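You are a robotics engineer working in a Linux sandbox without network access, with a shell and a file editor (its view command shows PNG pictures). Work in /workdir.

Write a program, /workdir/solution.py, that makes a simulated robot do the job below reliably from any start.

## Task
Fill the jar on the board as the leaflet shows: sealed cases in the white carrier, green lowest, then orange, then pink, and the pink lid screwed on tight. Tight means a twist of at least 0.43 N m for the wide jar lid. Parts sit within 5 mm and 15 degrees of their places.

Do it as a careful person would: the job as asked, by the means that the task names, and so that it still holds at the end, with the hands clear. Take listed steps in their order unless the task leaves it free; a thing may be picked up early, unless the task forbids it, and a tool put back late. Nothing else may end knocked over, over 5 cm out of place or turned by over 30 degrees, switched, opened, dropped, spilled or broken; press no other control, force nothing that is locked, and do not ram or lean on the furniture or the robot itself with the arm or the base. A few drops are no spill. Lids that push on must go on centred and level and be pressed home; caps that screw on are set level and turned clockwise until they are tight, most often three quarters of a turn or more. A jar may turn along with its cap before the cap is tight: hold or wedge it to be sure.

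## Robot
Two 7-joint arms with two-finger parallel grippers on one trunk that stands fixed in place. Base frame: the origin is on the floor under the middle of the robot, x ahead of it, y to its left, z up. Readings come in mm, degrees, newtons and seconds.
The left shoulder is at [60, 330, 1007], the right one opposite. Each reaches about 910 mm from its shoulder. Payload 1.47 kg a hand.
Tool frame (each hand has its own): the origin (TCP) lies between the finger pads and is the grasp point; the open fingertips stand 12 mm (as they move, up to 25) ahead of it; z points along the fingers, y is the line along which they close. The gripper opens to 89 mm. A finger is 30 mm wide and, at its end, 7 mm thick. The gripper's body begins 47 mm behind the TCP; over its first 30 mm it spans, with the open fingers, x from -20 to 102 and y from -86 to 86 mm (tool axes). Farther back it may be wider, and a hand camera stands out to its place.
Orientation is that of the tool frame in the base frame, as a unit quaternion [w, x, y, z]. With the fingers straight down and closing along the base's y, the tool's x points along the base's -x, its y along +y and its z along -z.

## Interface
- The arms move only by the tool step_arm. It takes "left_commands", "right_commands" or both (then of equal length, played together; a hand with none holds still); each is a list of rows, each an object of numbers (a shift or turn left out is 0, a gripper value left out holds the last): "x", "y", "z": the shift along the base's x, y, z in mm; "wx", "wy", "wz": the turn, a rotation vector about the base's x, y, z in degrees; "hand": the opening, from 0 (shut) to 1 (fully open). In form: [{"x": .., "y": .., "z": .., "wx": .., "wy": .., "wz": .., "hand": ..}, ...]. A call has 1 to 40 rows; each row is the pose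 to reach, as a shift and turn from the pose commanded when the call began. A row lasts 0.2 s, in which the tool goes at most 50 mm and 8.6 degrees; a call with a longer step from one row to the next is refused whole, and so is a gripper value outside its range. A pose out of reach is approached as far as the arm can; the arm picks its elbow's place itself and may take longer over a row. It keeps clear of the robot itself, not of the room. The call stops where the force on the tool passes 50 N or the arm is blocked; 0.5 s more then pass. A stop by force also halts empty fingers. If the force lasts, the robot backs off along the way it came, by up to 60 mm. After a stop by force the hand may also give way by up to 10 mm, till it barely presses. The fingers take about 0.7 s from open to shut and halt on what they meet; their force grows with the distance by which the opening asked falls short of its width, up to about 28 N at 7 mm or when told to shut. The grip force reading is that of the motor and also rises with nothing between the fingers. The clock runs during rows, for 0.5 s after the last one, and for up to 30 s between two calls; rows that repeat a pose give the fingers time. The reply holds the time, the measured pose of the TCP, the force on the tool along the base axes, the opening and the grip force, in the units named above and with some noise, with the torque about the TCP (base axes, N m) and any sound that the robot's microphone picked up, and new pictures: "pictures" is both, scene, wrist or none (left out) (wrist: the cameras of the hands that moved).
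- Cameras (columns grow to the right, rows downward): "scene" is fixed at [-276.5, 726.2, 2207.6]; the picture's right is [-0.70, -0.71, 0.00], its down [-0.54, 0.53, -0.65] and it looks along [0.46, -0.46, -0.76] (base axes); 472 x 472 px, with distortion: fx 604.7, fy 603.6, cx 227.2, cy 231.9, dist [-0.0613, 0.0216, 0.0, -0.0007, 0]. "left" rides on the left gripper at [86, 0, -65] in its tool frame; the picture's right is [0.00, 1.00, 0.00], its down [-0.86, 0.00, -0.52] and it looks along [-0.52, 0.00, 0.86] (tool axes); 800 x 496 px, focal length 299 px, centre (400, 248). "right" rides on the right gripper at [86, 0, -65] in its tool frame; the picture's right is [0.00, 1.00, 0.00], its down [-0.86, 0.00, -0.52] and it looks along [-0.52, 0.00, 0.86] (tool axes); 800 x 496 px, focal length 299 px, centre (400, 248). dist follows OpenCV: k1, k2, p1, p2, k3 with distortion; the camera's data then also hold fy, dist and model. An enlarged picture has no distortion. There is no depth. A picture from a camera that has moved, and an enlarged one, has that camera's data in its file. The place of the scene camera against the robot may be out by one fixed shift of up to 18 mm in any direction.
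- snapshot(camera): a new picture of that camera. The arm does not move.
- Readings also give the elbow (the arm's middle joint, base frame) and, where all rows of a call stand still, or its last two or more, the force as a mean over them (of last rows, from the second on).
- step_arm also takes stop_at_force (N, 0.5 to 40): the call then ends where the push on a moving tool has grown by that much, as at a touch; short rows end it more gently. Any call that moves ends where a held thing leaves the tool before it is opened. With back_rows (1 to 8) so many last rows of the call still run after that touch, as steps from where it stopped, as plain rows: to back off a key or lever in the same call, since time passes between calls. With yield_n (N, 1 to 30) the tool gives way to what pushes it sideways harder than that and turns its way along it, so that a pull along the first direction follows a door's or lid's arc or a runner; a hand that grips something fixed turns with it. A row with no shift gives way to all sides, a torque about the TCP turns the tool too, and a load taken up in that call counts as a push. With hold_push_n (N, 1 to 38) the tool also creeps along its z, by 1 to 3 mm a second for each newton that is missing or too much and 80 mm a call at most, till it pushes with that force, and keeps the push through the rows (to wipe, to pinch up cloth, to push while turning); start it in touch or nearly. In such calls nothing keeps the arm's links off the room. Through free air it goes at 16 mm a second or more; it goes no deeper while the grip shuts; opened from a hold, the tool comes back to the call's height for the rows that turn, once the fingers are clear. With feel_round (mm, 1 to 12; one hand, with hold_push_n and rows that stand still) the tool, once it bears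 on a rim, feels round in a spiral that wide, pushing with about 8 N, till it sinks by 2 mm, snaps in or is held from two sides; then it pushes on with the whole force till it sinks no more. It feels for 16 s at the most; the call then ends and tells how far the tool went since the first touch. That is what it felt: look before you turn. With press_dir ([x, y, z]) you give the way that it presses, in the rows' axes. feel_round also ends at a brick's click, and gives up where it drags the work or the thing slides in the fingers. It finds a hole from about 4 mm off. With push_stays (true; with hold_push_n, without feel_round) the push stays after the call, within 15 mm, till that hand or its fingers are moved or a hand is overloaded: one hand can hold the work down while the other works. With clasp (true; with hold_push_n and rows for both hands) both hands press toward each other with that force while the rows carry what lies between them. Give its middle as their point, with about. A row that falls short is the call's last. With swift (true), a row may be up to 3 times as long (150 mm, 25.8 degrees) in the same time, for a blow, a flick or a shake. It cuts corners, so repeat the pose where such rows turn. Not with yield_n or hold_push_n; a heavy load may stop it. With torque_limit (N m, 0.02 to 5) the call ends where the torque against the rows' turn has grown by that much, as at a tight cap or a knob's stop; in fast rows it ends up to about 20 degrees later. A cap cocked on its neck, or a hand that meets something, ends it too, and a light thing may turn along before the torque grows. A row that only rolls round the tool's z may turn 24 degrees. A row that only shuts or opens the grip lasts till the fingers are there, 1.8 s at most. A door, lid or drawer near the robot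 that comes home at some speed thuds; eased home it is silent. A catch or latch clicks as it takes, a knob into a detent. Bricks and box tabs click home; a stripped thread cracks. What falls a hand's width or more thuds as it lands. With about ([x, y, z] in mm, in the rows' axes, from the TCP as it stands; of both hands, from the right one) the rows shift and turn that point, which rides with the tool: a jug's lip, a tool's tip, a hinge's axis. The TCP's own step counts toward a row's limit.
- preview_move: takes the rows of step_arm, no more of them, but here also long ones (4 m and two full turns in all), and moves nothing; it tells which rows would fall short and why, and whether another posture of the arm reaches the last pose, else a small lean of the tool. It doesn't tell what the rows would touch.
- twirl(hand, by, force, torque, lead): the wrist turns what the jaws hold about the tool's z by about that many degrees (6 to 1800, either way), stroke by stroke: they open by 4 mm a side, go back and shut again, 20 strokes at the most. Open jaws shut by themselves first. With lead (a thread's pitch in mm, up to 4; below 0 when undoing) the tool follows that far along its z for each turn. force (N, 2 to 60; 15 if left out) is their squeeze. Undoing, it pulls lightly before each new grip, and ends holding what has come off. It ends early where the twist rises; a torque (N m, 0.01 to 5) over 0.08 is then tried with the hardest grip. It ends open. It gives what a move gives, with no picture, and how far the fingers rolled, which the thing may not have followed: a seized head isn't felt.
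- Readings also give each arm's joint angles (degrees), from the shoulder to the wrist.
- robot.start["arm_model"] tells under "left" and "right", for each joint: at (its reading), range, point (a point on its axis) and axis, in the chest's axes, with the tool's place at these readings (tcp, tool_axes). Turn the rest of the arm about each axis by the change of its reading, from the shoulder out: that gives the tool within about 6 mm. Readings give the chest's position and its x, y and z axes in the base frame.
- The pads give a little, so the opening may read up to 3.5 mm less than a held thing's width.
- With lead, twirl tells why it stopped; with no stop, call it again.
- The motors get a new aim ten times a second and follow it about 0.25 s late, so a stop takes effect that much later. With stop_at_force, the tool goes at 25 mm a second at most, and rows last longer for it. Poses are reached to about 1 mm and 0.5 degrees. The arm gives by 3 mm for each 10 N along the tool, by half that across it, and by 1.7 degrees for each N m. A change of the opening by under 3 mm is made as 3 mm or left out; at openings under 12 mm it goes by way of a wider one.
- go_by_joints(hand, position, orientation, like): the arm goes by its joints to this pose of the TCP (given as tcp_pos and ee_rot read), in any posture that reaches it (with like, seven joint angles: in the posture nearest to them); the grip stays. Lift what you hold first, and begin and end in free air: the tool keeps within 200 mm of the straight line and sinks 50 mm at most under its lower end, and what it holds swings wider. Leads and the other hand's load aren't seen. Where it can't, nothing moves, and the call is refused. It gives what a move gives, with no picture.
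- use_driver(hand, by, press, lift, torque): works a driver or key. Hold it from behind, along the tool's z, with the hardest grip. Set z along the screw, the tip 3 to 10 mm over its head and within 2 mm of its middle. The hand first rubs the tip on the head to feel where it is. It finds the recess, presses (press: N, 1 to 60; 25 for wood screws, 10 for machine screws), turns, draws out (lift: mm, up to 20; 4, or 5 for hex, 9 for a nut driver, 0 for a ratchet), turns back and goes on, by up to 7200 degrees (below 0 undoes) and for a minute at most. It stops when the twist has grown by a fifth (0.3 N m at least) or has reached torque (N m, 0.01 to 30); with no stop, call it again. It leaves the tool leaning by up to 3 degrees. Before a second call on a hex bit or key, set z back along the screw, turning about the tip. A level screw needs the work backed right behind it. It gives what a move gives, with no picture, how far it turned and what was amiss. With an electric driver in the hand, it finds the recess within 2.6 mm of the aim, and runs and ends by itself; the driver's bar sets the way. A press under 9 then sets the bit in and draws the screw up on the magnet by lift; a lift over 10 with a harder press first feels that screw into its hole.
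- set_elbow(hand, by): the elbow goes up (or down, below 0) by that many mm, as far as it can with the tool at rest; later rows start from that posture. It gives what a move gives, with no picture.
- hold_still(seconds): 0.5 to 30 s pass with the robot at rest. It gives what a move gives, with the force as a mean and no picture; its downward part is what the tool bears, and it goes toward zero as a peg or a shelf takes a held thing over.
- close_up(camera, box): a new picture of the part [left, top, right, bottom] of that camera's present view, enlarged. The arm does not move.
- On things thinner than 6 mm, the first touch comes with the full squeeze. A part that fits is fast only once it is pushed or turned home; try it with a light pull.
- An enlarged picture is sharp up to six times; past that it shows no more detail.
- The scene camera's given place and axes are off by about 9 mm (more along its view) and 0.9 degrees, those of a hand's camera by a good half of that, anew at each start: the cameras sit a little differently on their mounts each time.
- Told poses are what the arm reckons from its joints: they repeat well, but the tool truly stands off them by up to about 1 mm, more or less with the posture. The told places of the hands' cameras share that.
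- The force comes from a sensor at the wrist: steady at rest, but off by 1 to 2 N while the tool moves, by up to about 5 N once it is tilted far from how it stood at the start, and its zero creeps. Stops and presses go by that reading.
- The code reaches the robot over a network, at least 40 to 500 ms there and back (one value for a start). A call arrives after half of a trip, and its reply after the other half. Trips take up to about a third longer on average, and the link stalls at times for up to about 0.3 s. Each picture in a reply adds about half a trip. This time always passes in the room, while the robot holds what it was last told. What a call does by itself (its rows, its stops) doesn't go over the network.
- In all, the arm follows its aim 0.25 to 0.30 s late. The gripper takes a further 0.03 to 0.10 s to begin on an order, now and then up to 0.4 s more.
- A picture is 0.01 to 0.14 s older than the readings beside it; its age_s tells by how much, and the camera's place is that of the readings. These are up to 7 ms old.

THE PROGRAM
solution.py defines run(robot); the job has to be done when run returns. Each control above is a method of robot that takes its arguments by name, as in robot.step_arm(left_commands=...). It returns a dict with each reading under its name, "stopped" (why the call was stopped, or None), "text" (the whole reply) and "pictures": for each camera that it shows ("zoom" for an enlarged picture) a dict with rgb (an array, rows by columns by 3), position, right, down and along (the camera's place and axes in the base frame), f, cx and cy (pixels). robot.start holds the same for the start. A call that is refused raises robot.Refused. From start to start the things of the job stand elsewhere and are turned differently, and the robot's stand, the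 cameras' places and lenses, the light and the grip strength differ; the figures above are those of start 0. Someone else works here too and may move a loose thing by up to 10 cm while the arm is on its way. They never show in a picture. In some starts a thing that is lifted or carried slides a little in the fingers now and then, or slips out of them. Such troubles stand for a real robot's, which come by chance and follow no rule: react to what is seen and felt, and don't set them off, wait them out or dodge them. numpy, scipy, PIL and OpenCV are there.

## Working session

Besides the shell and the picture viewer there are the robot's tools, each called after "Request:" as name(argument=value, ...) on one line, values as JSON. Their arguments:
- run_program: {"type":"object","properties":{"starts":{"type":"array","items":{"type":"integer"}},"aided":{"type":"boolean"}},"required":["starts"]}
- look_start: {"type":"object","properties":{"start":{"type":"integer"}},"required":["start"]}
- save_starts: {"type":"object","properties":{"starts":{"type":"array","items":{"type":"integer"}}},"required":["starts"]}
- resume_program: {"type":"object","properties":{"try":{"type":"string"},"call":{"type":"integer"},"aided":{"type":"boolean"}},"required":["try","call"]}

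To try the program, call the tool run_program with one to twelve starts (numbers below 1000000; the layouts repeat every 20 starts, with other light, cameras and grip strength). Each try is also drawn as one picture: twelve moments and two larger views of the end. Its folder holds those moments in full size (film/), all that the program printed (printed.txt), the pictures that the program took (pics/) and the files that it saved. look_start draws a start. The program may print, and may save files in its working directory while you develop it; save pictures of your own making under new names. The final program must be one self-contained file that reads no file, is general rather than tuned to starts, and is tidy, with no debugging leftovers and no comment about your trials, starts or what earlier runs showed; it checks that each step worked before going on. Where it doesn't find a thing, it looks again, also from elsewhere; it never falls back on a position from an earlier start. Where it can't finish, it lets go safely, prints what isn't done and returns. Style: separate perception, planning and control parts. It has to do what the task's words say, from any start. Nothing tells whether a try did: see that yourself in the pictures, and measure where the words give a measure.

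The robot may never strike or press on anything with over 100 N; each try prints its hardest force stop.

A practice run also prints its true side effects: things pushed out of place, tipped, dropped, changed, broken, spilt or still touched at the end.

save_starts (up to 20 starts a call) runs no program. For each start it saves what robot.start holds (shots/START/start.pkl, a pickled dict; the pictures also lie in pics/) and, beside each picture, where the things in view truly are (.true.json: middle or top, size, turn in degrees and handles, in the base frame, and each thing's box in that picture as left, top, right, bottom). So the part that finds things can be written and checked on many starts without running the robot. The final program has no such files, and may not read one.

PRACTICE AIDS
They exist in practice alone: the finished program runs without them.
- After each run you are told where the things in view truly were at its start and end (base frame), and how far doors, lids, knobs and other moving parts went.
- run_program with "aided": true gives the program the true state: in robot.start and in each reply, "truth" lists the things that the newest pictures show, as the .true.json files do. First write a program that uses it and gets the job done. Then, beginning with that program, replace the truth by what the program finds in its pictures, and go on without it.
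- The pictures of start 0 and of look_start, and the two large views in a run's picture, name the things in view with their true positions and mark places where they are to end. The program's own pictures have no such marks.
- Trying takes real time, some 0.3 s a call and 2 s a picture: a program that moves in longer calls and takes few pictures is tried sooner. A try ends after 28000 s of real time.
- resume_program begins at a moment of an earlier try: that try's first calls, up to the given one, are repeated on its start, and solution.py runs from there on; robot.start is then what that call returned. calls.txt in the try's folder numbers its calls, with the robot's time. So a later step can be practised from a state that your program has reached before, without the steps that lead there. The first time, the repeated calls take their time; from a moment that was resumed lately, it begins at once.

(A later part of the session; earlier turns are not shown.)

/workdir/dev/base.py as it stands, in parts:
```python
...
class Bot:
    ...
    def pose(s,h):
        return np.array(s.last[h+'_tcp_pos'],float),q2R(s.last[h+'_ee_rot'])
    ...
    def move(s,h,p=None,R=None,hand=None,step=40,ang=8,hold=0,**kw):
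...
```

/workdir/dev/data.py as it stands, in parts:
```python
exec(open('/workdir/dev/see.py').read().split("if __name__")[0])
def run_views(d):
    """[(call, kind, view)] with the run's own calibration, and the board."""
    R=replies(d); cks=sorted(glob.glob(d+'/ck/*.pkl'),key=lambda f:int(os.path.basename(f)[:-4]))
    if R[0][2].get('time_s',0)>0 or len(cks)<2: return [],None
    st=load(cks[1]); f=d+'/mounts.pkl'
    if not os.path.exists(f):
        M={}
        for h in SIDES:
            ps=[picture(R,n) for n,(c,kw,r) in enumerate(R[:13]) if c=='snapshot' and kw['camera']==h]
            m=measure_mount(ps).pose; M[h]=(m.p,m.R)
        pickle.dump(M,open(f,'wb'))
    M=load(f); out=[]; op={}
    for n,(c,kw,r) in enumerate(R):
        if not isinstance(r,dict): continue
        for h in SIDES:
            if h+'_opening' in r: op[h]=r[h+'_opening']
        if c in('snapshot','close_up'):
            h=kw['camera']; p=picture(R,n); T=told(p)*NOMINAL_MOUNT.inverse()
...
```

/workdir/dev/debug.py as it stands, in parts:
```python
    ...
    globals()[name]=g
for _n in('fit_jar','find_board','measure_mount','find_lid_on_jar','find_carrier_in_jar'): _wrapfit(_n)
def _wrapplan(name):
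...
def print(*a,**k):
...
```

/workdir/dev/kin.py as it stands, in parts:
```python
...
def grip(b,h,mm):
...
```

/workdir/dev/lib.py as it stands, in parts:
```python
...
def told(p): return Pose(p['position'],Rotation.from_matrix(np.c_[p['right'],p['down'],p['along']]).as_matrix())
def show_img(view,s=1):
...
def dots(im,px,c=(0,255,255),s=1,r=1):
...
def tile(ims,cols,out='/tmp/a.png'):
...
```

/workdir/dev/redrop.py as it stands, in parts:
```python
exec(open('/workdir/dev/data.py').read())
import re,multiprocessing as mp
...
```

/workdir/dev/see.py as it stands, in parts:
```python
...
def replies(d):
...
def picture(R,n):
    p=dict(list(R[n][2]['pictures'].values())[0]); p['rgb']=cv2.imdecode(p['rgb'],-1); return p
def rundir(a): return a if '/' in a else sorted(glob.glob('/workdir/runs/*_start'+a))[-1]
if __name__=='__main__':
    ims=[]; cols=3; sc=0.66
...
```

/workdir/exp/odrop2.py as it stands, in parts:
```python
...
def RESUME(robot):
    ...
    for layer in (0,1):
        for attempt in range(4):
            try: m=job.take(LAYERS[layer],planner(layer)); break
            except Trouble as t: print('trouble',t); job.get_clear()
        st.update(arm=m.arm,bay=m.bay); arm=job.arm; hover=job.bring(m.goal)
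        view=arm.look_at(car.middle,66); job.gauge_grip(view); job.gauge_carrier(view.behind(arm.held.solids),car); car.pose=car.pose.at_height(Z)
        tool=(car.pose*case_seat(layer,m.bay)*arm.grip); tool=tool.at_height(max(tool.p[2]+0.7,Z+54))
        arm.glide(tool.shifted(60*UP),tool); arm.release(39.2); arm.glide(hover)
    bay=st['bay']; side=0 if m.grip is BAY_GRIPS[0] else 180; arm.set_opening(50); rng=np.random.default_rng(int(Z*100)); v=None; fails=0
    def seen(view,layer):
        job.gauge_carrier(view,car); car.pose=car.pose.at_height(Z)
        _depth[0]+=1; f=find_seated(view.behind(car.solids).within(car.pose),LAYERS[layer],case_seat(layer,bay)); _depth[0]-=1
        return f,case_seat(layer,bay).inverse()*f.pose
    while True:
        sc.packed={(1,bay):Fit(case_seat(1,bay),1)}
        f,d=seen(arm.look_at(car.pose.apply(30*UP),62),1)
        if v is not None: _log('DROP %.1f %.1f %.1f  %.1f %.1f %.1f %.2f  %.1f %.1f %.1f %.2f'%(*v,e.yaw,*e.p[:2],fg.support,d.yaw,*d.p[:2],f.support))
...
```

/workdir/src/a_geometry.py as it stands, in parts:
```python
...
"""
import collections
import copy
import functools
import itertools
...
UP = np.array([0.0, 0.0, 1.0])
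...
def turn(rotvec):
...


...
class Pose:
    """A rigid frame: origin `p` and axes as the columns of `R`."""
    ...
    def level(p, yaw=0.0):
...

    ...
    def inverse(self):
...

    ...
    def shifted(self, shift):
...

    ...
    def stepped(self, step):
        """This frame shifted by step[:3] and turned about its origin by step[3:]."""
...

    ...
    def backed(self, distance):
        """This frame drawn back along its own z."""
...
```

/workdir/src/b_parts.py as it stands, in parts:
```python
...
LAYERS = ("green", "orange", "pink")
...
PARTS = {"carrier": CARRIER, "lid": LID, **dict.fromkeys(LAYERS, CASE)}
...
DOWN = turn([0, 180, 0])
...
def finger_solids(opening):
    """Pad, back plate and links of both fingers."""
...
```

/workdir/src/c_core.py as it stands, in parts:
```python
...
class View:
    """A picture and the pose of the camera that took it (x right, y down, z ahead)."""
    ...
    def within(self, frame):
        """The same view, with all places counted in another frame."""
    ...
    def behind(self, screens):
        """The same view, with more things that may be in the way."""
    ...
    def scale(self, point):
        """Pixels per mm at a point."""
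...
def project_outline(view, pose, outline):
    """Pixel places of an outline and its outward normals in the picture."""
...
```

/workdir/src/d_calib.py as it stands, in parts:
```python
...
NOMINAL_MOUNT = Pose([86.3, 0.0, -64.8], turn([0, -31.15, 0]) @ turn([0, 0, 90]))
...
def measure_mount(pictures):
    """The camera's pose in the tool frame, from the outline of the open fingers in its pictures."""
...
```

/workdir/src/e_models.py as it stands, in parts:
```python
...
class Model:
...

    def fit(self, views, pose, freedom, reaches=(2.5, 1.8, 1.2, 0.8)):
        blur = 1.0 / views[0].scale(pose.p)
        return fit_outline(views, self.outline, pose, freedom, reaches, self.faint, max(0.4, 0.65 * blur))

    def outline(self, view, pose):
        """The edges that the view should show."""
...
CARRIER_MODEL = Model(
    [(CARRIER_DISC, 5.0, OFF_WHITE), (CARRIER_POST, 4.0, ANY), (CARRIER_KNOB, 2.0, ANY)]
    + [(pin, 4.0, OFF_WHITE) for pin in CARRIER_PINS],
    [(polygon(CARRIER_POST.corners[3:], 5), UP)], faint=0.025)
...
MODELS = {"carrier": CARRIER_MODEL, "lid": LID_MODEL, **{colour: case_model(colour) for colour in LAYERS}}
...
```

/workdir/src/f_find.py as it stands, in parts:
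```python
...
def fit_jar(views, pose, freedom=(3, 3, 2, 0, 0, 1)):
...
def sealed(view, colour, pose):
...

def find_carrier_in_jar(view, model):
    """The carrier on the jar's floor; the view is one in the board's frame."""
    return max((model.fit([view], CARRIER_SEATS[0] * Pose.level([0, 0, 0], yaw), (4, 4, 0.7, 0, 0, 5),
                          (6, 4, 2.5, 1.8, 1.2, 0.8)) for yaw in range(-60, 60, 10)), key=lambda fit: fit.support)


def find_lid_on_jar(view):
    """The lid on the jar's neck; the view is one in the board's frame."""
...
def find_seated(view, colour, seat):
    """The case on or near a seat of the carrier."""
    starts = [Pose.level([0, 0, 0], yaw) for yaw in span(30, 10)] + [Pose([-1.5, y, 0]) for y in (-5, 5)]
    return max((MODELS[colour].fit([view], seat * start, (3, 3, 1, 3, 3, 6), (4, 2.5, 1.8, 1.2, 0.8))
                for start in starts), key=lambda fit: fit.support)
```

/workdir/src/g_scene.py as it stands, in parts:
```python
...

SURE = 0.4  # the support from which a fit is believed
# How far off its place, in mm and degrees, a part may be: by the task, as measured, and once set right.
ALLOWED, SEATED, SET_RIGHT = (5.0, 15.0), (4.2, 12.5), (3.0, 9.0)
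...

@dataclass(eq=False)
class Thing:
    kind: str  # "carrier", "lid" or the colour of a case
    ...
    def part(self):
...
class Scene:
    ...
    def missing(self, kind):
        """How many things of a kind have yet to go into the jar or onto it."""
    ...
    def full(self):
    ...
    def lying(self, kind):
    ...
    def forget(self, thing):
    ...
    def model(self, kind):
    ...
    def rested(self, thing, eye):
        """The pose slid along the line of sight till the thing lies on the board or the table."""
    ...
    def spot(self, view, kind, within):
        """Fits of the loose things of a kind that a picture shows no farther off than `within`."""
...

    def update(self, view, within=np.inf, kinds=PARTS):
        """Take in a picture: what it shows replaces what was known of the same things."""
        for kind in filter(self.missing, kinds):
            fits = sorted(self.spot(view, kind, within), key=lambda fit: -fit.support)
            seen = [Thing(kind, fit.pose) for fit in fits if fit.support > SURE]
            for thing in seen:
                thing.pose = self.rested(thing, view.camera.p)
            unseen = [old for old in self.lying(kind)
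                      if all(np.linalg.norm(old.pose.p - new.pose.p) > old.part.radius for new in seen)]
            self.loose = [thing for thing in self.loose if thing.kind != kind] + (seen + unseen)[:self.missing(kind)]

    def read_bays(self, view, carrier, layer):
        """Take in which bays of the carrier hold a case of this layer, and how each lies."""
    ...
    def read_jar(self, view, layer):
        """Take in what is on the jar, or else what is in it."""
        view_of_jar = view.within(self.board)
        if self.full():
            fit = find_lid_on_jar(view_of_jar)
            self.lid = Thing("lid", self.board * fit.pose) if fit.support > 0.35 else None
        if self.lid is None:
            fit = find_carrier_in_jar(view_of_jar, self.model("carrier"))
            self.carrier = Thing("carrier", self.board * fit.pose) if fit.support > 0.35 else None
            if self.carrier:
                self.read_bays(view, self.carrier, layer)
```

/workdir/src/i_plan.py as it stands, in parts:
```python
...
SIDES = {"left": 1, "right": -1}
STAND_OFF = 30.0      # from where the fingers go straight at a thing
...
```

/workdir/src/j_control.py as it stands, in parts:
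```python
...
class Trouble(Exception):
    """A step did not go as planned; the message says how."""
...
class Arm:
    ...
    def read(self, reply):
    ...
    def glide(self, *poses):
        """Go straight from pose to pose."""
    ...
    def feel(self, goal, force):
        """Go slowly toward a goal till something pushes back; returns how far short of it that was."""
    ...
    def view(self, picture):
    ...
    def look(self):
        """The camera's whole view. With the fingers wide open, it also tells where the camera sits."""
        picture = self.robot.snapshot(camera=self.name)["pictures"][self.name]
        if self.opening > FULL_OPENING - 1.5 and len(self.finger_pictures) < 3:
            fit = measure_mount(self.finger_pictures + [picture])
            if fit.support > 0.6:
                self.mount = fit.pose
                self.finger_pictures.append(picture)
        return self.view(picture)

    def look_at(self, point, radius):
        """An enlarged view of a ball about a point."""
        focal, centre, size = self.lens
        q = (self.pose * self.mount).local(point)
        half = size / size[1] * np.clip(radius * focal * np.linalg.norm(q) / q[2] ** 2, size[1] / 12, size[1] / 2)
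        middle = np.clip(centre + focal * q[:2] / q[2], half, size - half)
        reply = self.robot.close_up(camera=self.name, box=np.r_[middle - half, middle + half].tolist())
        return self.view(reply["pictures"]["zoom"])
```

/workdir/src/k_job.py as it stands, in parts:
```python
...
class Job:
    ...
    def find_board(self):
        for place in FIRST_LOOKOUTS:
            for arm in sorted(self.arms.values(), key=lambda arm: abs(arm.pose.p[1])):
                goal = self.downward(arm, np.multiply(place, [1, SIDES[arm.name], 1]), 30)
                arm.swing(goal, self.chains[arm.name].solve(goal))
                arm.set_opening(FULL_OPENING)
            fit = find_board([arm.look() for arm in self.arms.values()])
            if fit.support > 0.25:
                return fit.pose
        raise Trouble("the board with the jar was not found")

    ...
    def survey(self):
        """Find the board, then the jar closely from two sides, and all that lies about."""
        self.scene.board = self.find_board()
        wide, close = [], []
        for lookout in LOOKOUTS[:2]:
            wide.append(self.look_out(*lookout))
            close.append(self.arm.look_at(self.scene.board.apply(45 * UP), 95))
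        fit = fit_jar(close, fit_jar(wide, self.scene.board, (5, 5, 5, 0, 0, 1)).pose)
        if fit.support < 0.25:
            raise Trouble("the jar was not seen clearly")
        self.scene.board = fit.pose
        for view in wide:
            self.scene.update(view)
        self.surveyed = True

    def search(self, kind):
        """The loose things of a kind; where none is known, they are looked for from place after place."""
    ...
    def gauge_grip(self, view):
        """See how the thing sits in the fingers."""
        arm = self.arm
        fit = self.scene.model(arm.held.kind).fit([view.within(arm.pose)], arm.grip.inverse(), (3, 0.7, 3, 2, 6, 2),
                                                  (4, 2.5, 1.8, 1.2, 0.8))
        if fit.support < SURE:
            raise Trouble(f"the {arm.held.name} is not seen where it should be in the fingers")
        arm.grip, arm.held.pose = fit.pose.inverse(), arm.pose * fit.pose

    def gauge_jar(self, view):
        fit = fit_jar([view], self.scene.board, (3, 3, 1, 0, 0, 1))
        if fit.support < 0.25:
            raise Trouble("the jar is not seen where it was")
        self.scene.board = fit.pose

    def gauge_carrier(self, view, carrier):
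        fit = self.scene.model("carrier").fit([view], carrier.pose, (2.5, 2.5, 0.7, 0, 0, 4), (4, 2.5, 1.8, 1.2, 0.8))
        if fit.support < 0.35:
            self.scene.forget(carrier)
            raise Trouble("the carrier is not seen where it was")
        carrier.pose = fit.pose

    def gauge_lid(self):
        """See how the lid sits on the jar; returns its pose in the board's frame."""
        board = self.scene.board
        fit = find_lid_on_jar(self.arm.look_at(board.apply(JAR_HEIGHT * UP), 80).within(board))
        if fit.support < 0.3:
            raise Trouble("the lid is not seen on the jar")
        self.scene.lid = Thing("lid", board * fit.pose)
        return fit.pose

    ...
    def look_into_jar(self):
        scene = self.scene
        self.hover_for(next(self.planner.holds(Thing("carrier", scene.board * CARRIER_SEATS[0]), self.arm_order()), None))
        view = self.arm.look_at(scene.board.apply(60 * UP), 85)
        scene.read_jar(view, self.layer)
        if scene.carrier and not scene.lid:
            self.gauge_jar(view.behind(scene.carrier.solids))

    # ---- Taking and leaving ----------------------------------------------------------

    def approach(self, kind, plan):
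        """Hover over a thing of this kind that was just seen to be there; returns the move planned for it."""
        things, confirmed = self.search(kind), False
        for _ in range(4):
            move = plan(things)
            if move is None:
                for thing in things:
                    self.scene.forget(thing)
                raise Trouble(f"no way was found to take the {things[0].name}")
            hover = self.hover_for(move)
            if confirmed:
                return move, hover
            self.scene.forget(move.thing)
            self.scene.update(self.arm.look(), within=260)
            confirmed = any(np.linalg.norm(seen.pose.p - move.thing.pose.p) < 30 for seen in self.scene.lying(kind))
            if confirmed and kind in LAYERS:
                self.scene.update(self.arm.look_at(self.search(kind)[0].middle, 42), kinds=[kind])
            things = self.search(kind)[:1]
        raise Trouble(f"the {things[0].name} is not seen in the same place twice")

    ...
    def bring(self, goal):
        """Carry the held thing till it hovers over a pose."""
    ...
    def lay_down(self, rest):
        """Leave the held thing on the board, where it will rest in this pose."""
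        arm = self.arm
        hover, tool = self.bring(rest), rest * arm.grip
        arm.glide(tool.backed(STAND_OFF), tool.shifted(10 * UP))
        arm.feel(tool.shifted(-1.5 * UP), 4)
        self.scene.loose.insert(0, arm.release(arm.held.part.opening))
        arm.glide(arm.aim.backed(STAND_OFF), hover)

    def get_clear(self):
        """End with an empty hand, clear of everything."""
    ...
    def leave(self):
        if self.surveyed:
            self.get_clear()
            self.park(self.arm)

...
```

View /tmp/a.png

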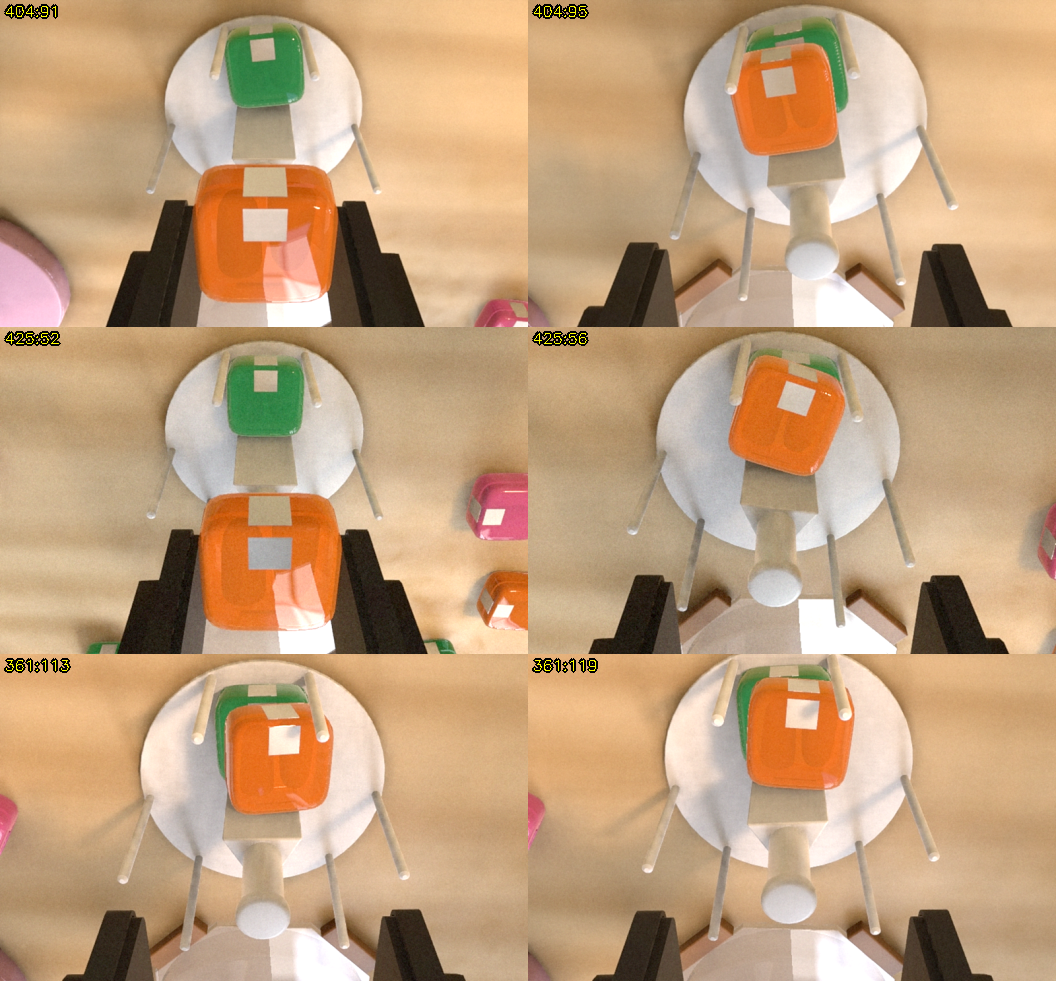

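```bash
cd /workdir; cat > /tmp/p404.py <<'E'
exec(open('/workdir/dev/see.py').read().split("if __name__")[0])
def views(d):
    R=replies(d); M={}
    for h in SIDES:
        ps=[picture(R,n) for n,(c,kw,r) in enumerate(R[:13]) if c=='snapshot' and kw['camera']==h]
        M[h]=measure_mount(ps).pose
    out={}; op={}
    for n,(c,kw,r) in enumerate(R):
        if not isinstance(r,dict): continue
        for h in SIDES:
            if h+'_opening' in r: op[h]=r[h+'_opening']
        if c in('snapshot','close_up'):
            h=kw['camera']; p=picture(R,n); T=told(p)*NOMINAL_MOUNT.inverse()
            out[n]=View(p,T*M[h],[(s,T) for s in finger_solids(op[h])]); out[n].op=op[h]
    return out
ims=[]
for d,n,P in (('023_start404',95,Pose.level([355,8.1,761.6],62.5)),('023_start425',56,Pose.level([304.9,60.8,760.7],59.4))):
    v=views('/workdir/runs/'+d)[n]; print(v.op,v.f,v.scale(P.p))
    m=CARRIER_MODEL
    f=m.fit([v],P,(2.5,2.5,0.7,0,0,4),(4,2.5,1.8,1.2,0.8)); print(f.support,f.pose.p,f.pose.yaw)
    o=m.outline(v,f.pose); px,nn=project_outline(v,f.pose,o); print(len(o))
    ims.append(dots(show_img(v),px))
tile(ims,2)
E
python3 /tmp/p404.py; grep -B3 -A3 "^\[ 95" runs/023_start404/log.txt | cut -c1-200
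```

```text
50.0 862.4 3.572251269544049
0.21042076612425029 [354.79   8.42 761.58] 62.89549744890549
222
49.9 881.8 3.5755260643096753
0.24894167834338446 [305.39  60.69 760.52] 59.351753238899
224
[ 92 149.0] r step  [329.8   8.  833.6] err [ 0.1 -0.4  0.1  0.2  0.   0. ] open 34.7 F [0.7, 0.4, -0.2] T [-0.06, 0.09, -0.01] j7 -142  
[ 93 150.3] r step  [329.8   8.  833.8] err [ 0.1 -0.4  0.3  0.2  0.   0. ] open 40.1 F [0.6, 0.5, -0.2] T [-0.07, 0.08, -0.01] j7 -142  
[ 94 152.2] r step  [330.2   7.3 911.9] err [-0.4  0.3  0.3  0.2 -0.1  0. ] open 50.0 F [0.3, 0.5, -0.3] T [-0.06, 0.04, -0.02] j7 -132  
[ 95 152.2]    view r f 862 pose drift [-0.4 -0.3 -0.1 -0.   0.   0. ]
[ 95 152.2]    fit ['carrier'] sup 0.19 [354.8   8.4 761.6] yaw 62.9 tilt 0.0 moved [-0.2  0.3 -0.  -0.  -0.   0.4]
[ 95 152.2] Traceback (most recent call last):
  File "solution.py", line 1986, in run
    if 'RESUME' in globals(): RESUME(robot)
                              ~~~~~~^^^^^^^
```

View /tmp/a.png

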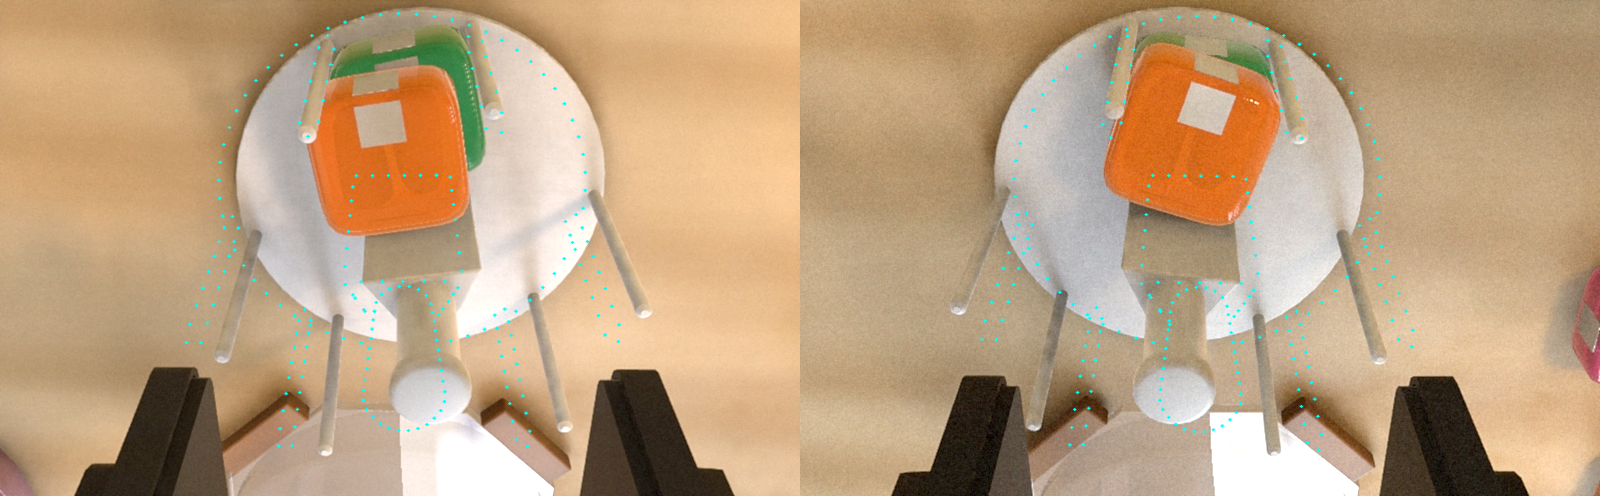

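```bash
cd /workdir; for f in runs/018_start106 runs/018_start146 runs/020_start305 runs/021_start324 runs/022_start381; do echo $f; grep -v drift $f/log.txt | grep -E "^\[" | grep -B7 -m1 -E "the he|open (1|2[0-5])\.|open 2[0-5]\." | cut -c1-210 | tail -1 >/dev/null; n=$(grep -n -m1 -E "slipped" $f/log.txt | cut -d: -f1); head -$n $f/log.txt | grep -E "^\[" | grep -v drift | tail -7 | cut -c1-230; done; for s in 300 301 302 303 304 305 306 307 308 309; do grep -m1 CARRIER runs/020_start$s/log.txt; done
```

```text
runs/018_start106
[255 415.3]    SEAT 0 1 -0.2 -1.3 0.0 0.4 0.1 0.70
[255 415.3] DROP 2 -0.2 -1.3 0.0 0.1 0.70
[256 417.3] r step  [331.6   9.  911.5] err [-0.2 -0.1  0.9  0.  -0.1 -0.3] open 48.0 F [0.2, 0.7, 0.1] T [-0.08, 0.01, 0.01] j7 -128  
[257 419.2] r step  [334.    8.9 797. ] err [ 0.4 -0.4  0.2  0.2 -0.1 -0.1] open 48.0 F [-0.1, 0.7, 0.7] T [-0.09, -0.02, 0.01] j7 -122  
[258 420.4] r step  [334.    8.9 797.1] err [ 0.4 -0.4  0.3  0.2 -0.1 -0.1] open 35.2 F [0.2, 0.4, 0.3] T [-0.04, 0.01, 0.02] j7 -122  
[259 422.8] r step  [333.3  91.4 857.3] err [ 0.1  0.4 62.9 -0.   0.  -0.2] open 24.0 F [0.2, 0.6, 0.2] T [-0.06, 0.01, 0.0] j7 -115 stopped in row 9 (right hand): the held thing left the tool; the comma heard: thud
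[259 422.8] Traceback (most recent call last):
runs/018_start146
[ 29  62.0]    fit ['carrier'] sup 0.64 [355.1   9.5 760.5] yaw 60.1 tilt 0.0 moved [ 0.8 -0.  -0.4 -0.   0.   0.8]
[ 30  64.1] r step  [333.2 107.9 910.2] err [-0.  -0.  -0.7 -0.2  0.2 -0.2] open 45.2 F [0.7, -0.3, -0.3] T [0.04, 0.1, 0.02] j7 -121  
[ 31  64.1]    fit ['green'] sup 0.79 [329.4 108.2 770. ] yaw 179.1 tilt 0.0 moved [ 0.2  0.3  0.  -0.  -0.  -0.2]
[ 32  66.2] r step  [333.1 108.6 793.7] err [-0.3  0.4  0.2 -0.1  0.1 -0. ] open 45.2 F [0.2, -0.3, 0.3] T [0.03, 0.04, 0.0] j7 -120  
[ 33  67.3] r step  [333.1 108.6 793.8] err [-0.3  0.4  0.3 -0.1  0.1 -0. ] open 35.1 F [0.4, -0.2, 0.3] T [0.01, 0.08, 0.01] j7 -120  
[ 34  68.9] r step  [333.3 106.  884.5] err [ 1.7 96.6 51.6 -0.1  0.1 -1. ] open 23.9 F [0.2, -0.3, -0.3] T [0.03, 0.03, 0.0] j7 -121 stopped in row 5 (right hand): the held thing left the tool; the comma 
[ 34  68.9] Traceback (most recent call last):
runs/020_start305
[ 72 121.8] l step touch [477.6 -42.2 794.7] err [-0.   0.2 -0.5  0.1  0.2 -0.1] open 44.8 F [-0.3, 0.1, 0.5] T [-0.02, -0.03, 0.01] j7 -46  
[ 73 122.8] l step  [477.5 -42.2 794.6] err [-0.1  0.2 -0.6  0.1  0.2 -0.1] open 35.2 F [-0.4, 0.3, 0.3] T [-0.05, -0.04, 0.01] j7 -46  
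[ 74 124.7] l step  [476.1 -41.7 924.7] err [-0.8 -0.2 -0.6 -0.   0.2 -0.2] open 35.2 F [-0.3, 0.4, -0.7] T [-0.06, -0.04, 0.0] j7 -46  
[ 75 129.2] l go_b  [296.   59.3 925.5] err [ 0.2 -0.3  0.2  0.2 -0.   0.2] open 34.8 F [-0.1, -0.2, 0.2] T [0.04, 0.0, 0.01] j7 138  
[ 76 130.8] l step  [295.1  59.6 804.5] err [-0.7  0.  -0.3  0.2 -0.   0.2] open 34.8 F [-0.7, 0.1, 0.1] T [-0.01, -0.09, 0.01] j7 139  
[ 77 132.1] l step touch [296.1  57.9 805.2] err [ 0.3 -1.7 11.9 -0.2 -0.5  0. ] open 20.8 F [-1.6, 0.4, 4.1] T [0.01, -0.1, 0.01] j7 139 stopped in row 3 (left hand): the force on the tool changed by as much 
[ 77 132.1] PRINT Trouble: the green case slipped out of the fingers.
runs/021_start324
[246 405.1] r step  [335.6   5.3 911.9] err [-0.3  0.2  0.4  0.   0.   0.1] open 46.0 F [0.1, -0.1, 0.6] T [0.02, 0.0, -0.01] j7 -131  
[247 405.1]    fit ['carrier'] sup 0.66 [359.4   5.4 761.3] yaw 61.1 tilt 0.0 moved [ 0.  -0.1 -0.2 -0.  -0.   0. ]
[247 405.1] DROP 0 -6.2 -0.1 2.7 0.8 0.78
[248 408.1] r step  [336.2   3.8 819.6] err [ 0.1  0.5  0.3 -0.1 -0.2  0.1] open 46.0 F [-0.1, 0.1, 1.0] T [-0.01, -0.02, 0.0] j7 -126  
[249 409.4] r step  [336.    3.5 819.7] err [-0.1  0.2  0.4 -0.1 -0.2  0.1] open 35.2 F [-0.1, 0.2, 0.5] T [-0.03, -0.02, -0.01] j7 -126  
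[250 410.9] r step  [335.8   5.4 839.6] err [-0.1  0.5  6.1  0.2  0.1 -0.1] open 24.0 F [0.2, 0.0, 0.7] T [0.01, 0.01, -0.01] j7 -130 stopped in row 5 (right hand): the held thing left the tool; the comma 
[250 410.9] Traceback (most recent call last):
runs/022_start381
[ 21  51.9]    fit ['green'] sup 0.84 [536.9  82.8 770. ] yaw -108.1 tilt 0.5 moved [-0.   0.2  1.6  0.4 -0.3 -0. ]
[ 22  53.6] r step  [538.1  86.5 811.8] err [-0.  -0.1  0.3  0.   0.2 -0.1] open 44.7 F [-0.3, 0.5, -0.1] T [-0.09, -0.05, 0.0] j7 149  
[ 23  55.3] r step touch [538.4  86.7 793.4] err [ 0.3  0.1 -0.1 -0.   0.3 -0.2] open 44.7 F [-0.2, 0.1, 0.2] T [-0.01, -0.04, 0.0] j7 148  
[ 24  56.6] r step  [538.4  86.7 793.8] err [ 0.3  0.1  0.3  0.   0.2 -0.2] open 34.8 F [-0.1, 0.0, 0.4] T [0.0, -0.03, 0.0] j7 148  
[ 25  58.7] r step  [537.7  86.2 923.6] err [-0.4 -0.2 -0.8 -0.   0.3 -0.2] open 34.8 F [-0.2, 0.4, -0.5] T [-0.06, -0.03, -0.01] j7 149  
[ 26  63.5] r go_b  [472.9   3.9 932.6] err [ 40.1  44.    8.2   0.1   0.1 -94.7] open 23.5 F [-0.9, 0.4, -0.5] T [-0.05, -0.09, 0.0] j7 -46 stopped (right hand): the held thing left the tool; the commanded pose heard: thud, thud 
[ 26  63.5] Traceback (most recent call last):
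[ 29  53.0]    CARRIER [ 2.  -2.   0.6] yaw -0.1 tilt 0.0 off
[ 30  69.6]    CARRIER [-1.2  0.3 -0.3] yaw 0.2 tilt 0.0 
[ 40  94.2]    CARRIER [-1.   1.1 -0.7] yaw 0.0 tilt 0.0 
[ 30  69.2]    CARRIER [ 0.3 -0.6 -0.2] yaw -0.0 tilt 0.0 
[ 29  62.0]    CARRIER [-1.6  1.5  0.5] yaw 0.3 tilt 0.0 
[ 29  52.6]    CARRIER [-1.3 -0.4 -0.7] yaw -0.2 tilt 0.0 
[ 29  55.1]    CARRIER [-2.  -0.5 -0.9] yaw 0.1 tilt 0.0 
[ 30  53.6]    CARRIER [-1.   0.9  0.4] yaw 0.3 tilt 0.0 
[ 40  94.4]    CARRIER [-0.9 -0.2  0.1] yaw -0.2 tilt 0.0 
[ 29  50.6]    CARRIER [-1.6 -0.7 -0.2] yaw -0.2 tilt 0.0 
```

```bash
cd /workdir; cp -r src /tmp/src_020; python3 - <<'E'
import re
def sub(f,a,b):
    s=open(f).read(); assert s.count(a)==1,(f,a,s.count(a)); open(f,'w').write(s.replace(a,b))
g='src/g_scene.py'
sub(g,'''    def update(self, view, within=np.inf, kinds=PARTS):
        """Take in a picture: what it shows replaces what was known of the same things."""
        for kind in filter(self.missing, kinds):
            fits = sorted(self.spot(view, kind, within), key=lambda fit: -fit.support)
            seen = [Thing(kind, fit.pose) for fit in fits if fit.support > SURE]
            for thing in seen:
                thing.pose = self.rested(thing, view.camera.p)
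            unseen = [old for old in self.lying(kind)
                      if all(np.linalg.norm(old.pose.p - new.pose.p) > old.part.radius for new in seen)]
            self.loose = [thing for thing in self.loose if thing.kind != kind] + (seen + unseen)[:self.missing(kind)]
''','''    def update(self, view, within=np.inf, kinds=PARTS, expected=None):
        """Take in a picture: what it shows replaces what was known of the same things, and of an expected one."""
        self.forget(expected)
        for kind in filter(self.missing, kinds):
            fits = self.spot(view, kind, within)
            if expected and expected.kind == kind:
                fits.append(self.model(kind).fit([view], expected.pose, (5, 5, 4, 6, 6, 6), WIDE_REACHES))
            seen = [Thing(kind, self.rested(Thing(kind, fit.pose), view.camera.p))
                    for fit in sorted(fits, key=lambda fit: -fit.support) if fit.support > SURE]
            distinct = []
            for thing in seen + self.lying(kind):
                if all(np.linalg.norm(thing.pose.p - other.pose.p) > thing.part.radius for other in distinct):
                    distinct.append(thing)
            self.loose = [thing for thing in self.loose if thing.kind != kind] + distinct[:self.missing(kind)]
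''')
sub(g,'''        view_of_jar = view.within(self.board)
        if self.full():
            fit = find_lid_on_jar(view_of_jar)
            self.lid = Thing("lid", self.board * fit.pose) if fit.support > 0.35 else None
        if self.lid is None:
            fit = find_carrier_in_jar(view_of_jar, self.model("carrier"))
            self.carrier = Thing("carrier", self.board * fit.pose) if fit.support > 0.35 else None
            if self.carrier:
                self.read_bays(view, self.carrier, layer)
''','''        carrier = find_carrier_in_jar(view.within(self.board), self.model("carrier"))
        if self.full():
            lid = find_lid_on_jar(view.within(self.board))
            self.lid = Thing("lid", self.board * lid.pose) if lid.support > max(LIKELY, carrier.support) else None
        if self.lid is None:
            self.carrier = Thing("carrier", self.board * carrier.pose) if carrier.support > LIKELY else None
            if self.carrier:
                self.read_bays(view, self.carrier, layer)
''')
sub(g,'''SURE = 0.4  # the support from which a fit is believed
''','''# The support from which a fit is believed: of a part, of one that the jar partly hides, and of the clear jar itself.
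SURE, LIKELY, FAINT = 0.4, 0.33, 0.25
''')
e='src/e_models.py'
sub(e,'''@dataclass
class Model:''','''# How far (mm) edges are sought, round by round, when a pose is known well, fairly and roughly.
CLOSE_REACHES = (2.5, 1.8, 1.2, 0.8)
FAIR_REACHES, WIDE_REACHES = (4, *CLOSE_REACHES), (6, 4, *CLOSE_REACHES)


@dataclass
class Model:''')
sub(e,'reaches=(2.5, 1.8, 1.2, 0.8)):','reaches=CLOSE_REACHES):')
f='src/f_find.py'
sub(f,'''(4, 4, 0.7, 0, 0, 5),
                          (6, 4, 2.5, 1.8, 1.2, 0.8)) for yaw''','''(4, 4, 0.7, 0, 0, 5), WIDE_REACHES)
                for yaw''')
sub(f,'(3, 3, 1, 3, 3, 6), (4, 2.5, 1.8, 1.2, 0.8))','(3, 3, 1, 3, 3, 6), FAIR_REACHES)')
k='src/k_job.py'
sub(k,'''        if fit.support < 0.25:
            raise Trouble("the jar was not seen clearly")''','''        if fit.support < FAINT:
            raise Trouble("the jar was not seen clearly")''')
sub(k,'''            if fit.support > 0.25:
                return fit.pose''','''            if fit.support > FAINT:
                return fit.pose''')
sub(k,'''        """See how the thing sits in the fingers."""
        arm = self.arm
        fit = self.scene.model(arm.held.kind).fit([view.within(arm.pose)], arm.grip.inverse(), (3, 0.7, 3, 2, 6, 2),
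                                                  (4, 2.5, 1.8, 1.2, 0.8))
''','''        """See how the thing sits in the fingers."""
        arm = self.arm
        fit = find_held(view.within(arm.pose), self.scene.model(arm.held.kind), arm.grip.inverse())
''')
sub(f,'''def find_carrier_in_jar(''','''def find_held(view, model, pose):
    """A thing that had this pose between the fingers and may have slid or swung; all in the tool's frame."""
    starts = [pose, pose.stepped(np.array([0, 0, 6.0, 0, 0, 0]))]
    starts += [pose.stepped(np.array([0, 0, 3.0, 0, swing, 0])) for swing in (-12, 12)]
    return max((model.fit([view], start, (3, 0.7, 3, 2, 6, 2), FAIR_REACHES) for start in starts),
               key=lambda fit: fit.support)


def find_carrier_in_jar(''')
sub(k,'''    def gauge_jar(self, view):
        fit = fit_jar([view], self.scene.board, (3, 3, 1, 0, 0, 1))
        if fit.support < 0.25:
            raise Trouble("the jar is not seen where it was")
        self.scene.board = fit.pose
''','''    def gauge_jar(self, view):
        """See anew where the jar stands, if enough of it shows; returns whether it did."""
        fit = fit_jar([view], self.scene.board, (3, 3, 1, 0, 0, 1))
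        if fit.support > FAINT:
            self.scene.board = fit.pose
        return fit.support > FAINT
''')
sub(k,'''(2.5, 2.5, 0.7, 0, 0, 4), (4, 2.5, 1.8, 1.2, 0.8))
        if fit.support < 0.35:''','''(2.5, 2.5, 0.7, 0, 0, 4), FAIR_REACHES)
        if fit.support < LIKELY:''')
sub(k,'''        if fit.support < 0.3:
            raise Trouble("the lid is not seen on the jar")''','''        if fit.support < LIKELY:
            raise Trouble("the lid is not seen on the jar")''')
sub(k,'''        if scene.carrier and not scene.lid:
            self.gauge_jar(view.behind(scene.carrier.solids))
''','''        if scene.carrier and not scene.lid:
            self.gauge_jar(view.behind(scene.carrier.solids))
        elif not scene.lid and not self.gauge_jar(view):
            self.surveyed = False
            raise Trouble("the jar is not seen where it was")
''')
sub(k,'''            self.scene.forget(move.thing)
            self.scene.update(self.arm.look(), within=260)
            confirmed = any(np.linalg.norm(seen.pose.p - move.thing.pose.p) < 30 for seen in self.scene.lying(kind))
            if confirmed and kind in LAYERS:
                self.scene.update(self.arm.look_at(self.search(kind)[0].middle, 42), kinds=[kind])
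            things = self.search(kind)[:1]
''','''            self.scene.update(self.arm.look(), within=260, expected=move.thing)
            confirmed = any(np.linalg.norm(seen.pose.p - move.thing.pose.p) < 30 for seen in self.scene.lying(kind))
            if confirmed and kind in LAYERS:
                case = self.search(kind)[0]
                self.scene.update(self.arm.look_at(case.middle, 42), kinds=[kind], expected=case)
            things = self.search(kind)[:1]
''')
sub(k,'''        hover, tool = self.bring(rest), rest * arm.grip
        arm.glide(tool.backed(STAND_OFF), tool.shifted(10 * UP))
        arm.feel(tool.shifted(-1.5 * UP), 4)
''','''        hover = self.bring(rest)
        arm.glide((rest * arm.grip).backed(STAND_OFF))
        with contextlib.suppress(Trouble):  # the touch on the board will do where the picture doesn't
            self.gauge_grip(arm.look_at(arm.held.middle, arm.held.part.radius + 15))
        tool = rest * arm.grip
        if arm.feel(tool.shifted(8 * UP), 4) < 2.5:
            arm.feel(tool.shifted(-1.5 * UP), 4)
''')
sub(k,'''        if self.surveyed:
            self.get_clear()''','''        if self.scene.board:
            self.get_clear()''')
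sub('src/a_geometry.py','import collections\n','import collections\nimport contextlib\n')
E
grep -n "def _wrapfit" -A10 dev/debug.py | head -14; sed -i "s/'find_lid_on_jar','find_carrier_in_jar')/'find_lid_on_jar','find_carrier_in_jar','find_held')/" dev/debug.py; ./build.sh
```

```text
77:def _wrapfit(name):
78-    fn=globals()[name]
79-    def g(*a,**k):
80-        _depth[0]+=1
81-        try: fit=fn(*a,**k)
82-        finally: _depth[0]-=1
83-        _log('  ',name,'sup %.2f'%fit.support,_ps(fit.pose if name!='measure_mount' else NOMINAL_MOUNT.inverse()*fit.pose)); return fit
84-    globals()[name]=g
85-for _n in('fit_jar','find_board','measure_mount','find_lid_on_jar','find_carrier_in_jar'): _wrapfit(_n)
86-def _wrapplan(name):
87-    fn=getattr(Planner,name)
2015 lines
```

```bash
cd /workdir; cat > /tmp/held.py <<'E'
exec(open('/workdir/dev/data.py').read())
import re
for s in range(300,310):
    d='/workdir/runs/020_start%d'%s; V,b=run_views(d); V={n:v for n,c,v in V}
    out=''
    for m in re.finditer(r"\[ *(\d+) [ \d.]+\]    fit \['(\w+)'\] sup ([\d.]+) \[([^\]]+)\] yaw ([-\d.]+) tilt 1[67]",open(d+'/log.txt').read()):
        n,kind=int(m[1]),m[2]; v=V[n].within(V[n].tool); p=np.array(m[4].split(),float)
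        if kind not in LAYERS: continue
        fs=[find_held(v,MODELS[kind],Pose(p,(turn([0,0,side+180])@DOWN).T)) for side in (0,180)]
        f=max(fs,key=lambda f:f.support); k=fs.index(f)
        alt=[sealed(v,kind,f.pose*Pose(R=turn(r))) for r in([0,0,90],[0,0,180],[0,0,-90],[180,0,0])]
        out+=' | %s%d s%.2f/%.2f d%.1f seal %.2f alt %.2f'%(kind[0],k,f.support,fs[1-k].support,np.linalg.norm(f.pose.p-p),sealed(v,kind,f.pose),max(alt))
    print(s,out)
E
timeout 550 python3 /tmp/held.py
```

```text
300  | g0 s0.73/0.36 d0.1 seal 1.07 alt 0.43 | g0 s0.71/0.31 d0.2 seal 1.09 alt 0.36 | g0 s0.74/0.39 d0.2 seal 1.22 alt 0.51 | o0 s0.90/0.64 d0.0 seal 1.28 alt 0.56 | o1 s0.89/0.71 d3.4 seal -0.24 alt 0.00 | o1 s0.87/0.65 d2.3 seal -0.32 alt 0.00 | p0 s0.86/0.48 d0.2 seal 1.32 alt 0.62 | p0 s0.85/0.47 d0.1 seal 1.30 alt 0.62 | p0 s0.71/0.32 d0.2 seal 1.32 alt 0.63 | p0 s0.70/0.24 d0.4 seal 1.36 alt 0.67 | p0 s0.70/0.27 d0.1 seal 1.37 alt 0.68
301  | g0 s0.76/0.38 d1.5 seal 1.05 alt 0.41 | g0 s0.69/0.37 d0.1 seal 0.79 alt 0.30 | g1 s0.75/0.58 d0.1 seal -0.27 alt 0.00 | o0 s0.88/0.59 d0.3 seal 1.24 alt 0.55 | o0 s0.85/0.52 d0.3 seal 1.26 alt 0.62 | o0 s0.81/0.41 d0.3 seal 1.47 alt 0.72 | p0 s0.76/0.50 d0.1 seal 1.29 alt 0.60 | p0 s0.74/0.37 d0.3 seal 1.31 alt 0.63 | p1 s0.74/0.57 d3.0 seal -0.23 alt 0.00
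302  | g0 s0.78/0.41 d0.0 seal 1.00 alt 0.42 | g0 s0.80/0.39 d0.5 seal 1.12 alt 0.44 | g0 s0.85/0.47 d0.3 seal 1.17 alt 0.52 | o0 s0.93/0.60 d0.1 seal 1.01 alt 0.51 | o0 s0.87/0.52 d0.2 seal 1.49 alt 0.75 | o0 s0.83/0.46 d1.8 seal 1.47 alt 0.72 | p0 s0.82/0.49 d0.1 seal 1.30 alt 0.61 | p0 s0.76/0.48 d0.2 seal 0.92 alt 0.56 | p1 s0.81/0.61 d3.1 seal -0.25 alt 0.00
303  | g0 s0.84/0.47 d0.1 seal 1.08 alt 0.48 | g0 s0.80/0.44 d0.1 seal 1.00 alt 0.40 | g0 s0.77/0.45 d0.1 seal 1.13 alt 0.42 | o0 s0.92/0.64 d0.0 seal 1.21 alt 0.68 | o0 s0.88/0.57 d0.1 seal 1.49 alt 0.75 | o0 s0.87/0.55 d0.3 seal 1.36 alt 0.58
304  | g0 s0.82/0.48 d0.0 seal 1.06 alt 0.38 | g0 s0.81/0.44 d0.3 seal 1.08 alt 0.44 | g0 s0.84/0.46 d0.1 seal 1.19 alt 0.54 | o0 s0.94/0.68 d0.1 seal 1.11 alt 0.51 | o0 s0.88/0.57 d0.1 seal 1.26 alt 0.63 | o0 s0.86/0.55 d0.1 seal 1.46 alt 0.73 | p0 s0.85/0.51 d0.2 seal 1.32 alt 0.61 | p0 s0.77/0.42 d0.0 seal 1.38 alt 0.66 | p1 s0.82/0.62 d0.2 seal -0.33 alt 0.00
305  | g0 s0.75/0.38 d0.0 seal 0.97 alt 0.39 | g0 s0.74/0.32 d0.7 seal 1.03 alt 0.37 | g1 s0.65/0.51 d0.2 seal -0.32 alt 0.00 | o0 s0.87/0.60 d0.9 seal 0.90 alt 0.40 | o0 s0.88/0.58 d0.1 seal 1.50 alt 0.75 | o1 s0.89/0.71 d3.2 seal -0.26 alt 0.00 | p0 s0.79/0.52 d0.2 seal 1.28 alt 0.61 | p0 s0.75/0.38 d0.0 seal 1.39 alt 0.68 | p0 s0.70/0.30 d0.2 seal 1.38 alt 0.69
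306  | g0 s0.81/0.41 d0.2 seal 1.08 alt 0.41 | g1 s0.77/0.58 d2.8 seal -0.23 alt 0.00 | g1 s0.60/0.43 d0.4 seal -0.25 alt 0.00 | o0 s0.91/0.59 d0.2 seal 1.02 alt 0.51 | o0 s0.87/0.57 d0.0 seal 1.48 alt 0.75 | o0 s0.85/0.51 d0.3 seal 1.50 alt 0.75 | p0 s0.84/0.53 d0.1 seal 1.35 alt 0.61 | p0 s0.77/0.47 d0.2 seal 1.36 alt 0.64 | p0 s0.69/0.25 d0.4 seal 1.36 alt 0.65
307  | g0 s0.75/0.41 d0.1 seal 1.02 alt 0.38 | g0 s0.76/0.45 d0.2 seal 1.07 alt 0.42 | g0 s0.75/0.47 d0.2 seal 1.19 alt 0.51 | o0 s0.92/0.62 d0.2 seal 0.93 alt 0.53 | o0 s0.90/0.61 d0.2 seal 1.40 alt 0.68 | o0 s0.82/0.55 d0.3 seal 1.40 alt 0.66 | p0 s0.84/0.54 d0.8 seal 1.30 alt 0.60 | p0 s0.80/0.48 d1.1 seal 1.25 alt 0.64 | p0 s0.70/0.30 d0.5 seal 1.37 alt 0.69
308  | g0 s0.77/0.37 d0.1 seal 1.03 alt 0.43 | g0 s0.76/0.36 d0.2 seal 1.06 alt 0.39 | g0 s0.76/0.45 d0.2 seal 1.12 alt 0.41 | o0 s0.91/0.65 d0.1 seal 1.11 alt 0.67 | o0 s0.89/0.59 d0.2 seal 1.11 alt 0.64 | o0 s0.83/0.53 d0.1 seal 1.43 alt 0.65 | p0 s0.84/0.53 d0.0 seal 1.33 alt 0.62 | p0 s0.80/0.48 d0.2 seal 1.33 alt 0.64 | p0 s0.74/0.40 d0.4 seal 1.37 alt 0.69
309  | g0 s0.74/0.41 d0.1 seal 0.99 alt 0.33 | g0 s0.71/0.40 d0.1 seal 0.72 alt 0.24 | g0 s0.77/0.36 d0.3 seal 1.14 alt 0.45 | o0 s0.92/0.62 d0.2 seal 0.83 alt 0.34 | o0 s0.83/0.57 d0.1 seal 0.81 alt 0.40 | o1 s0.90/0.70 d2.7 seal -0.25 alt 0.00
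```

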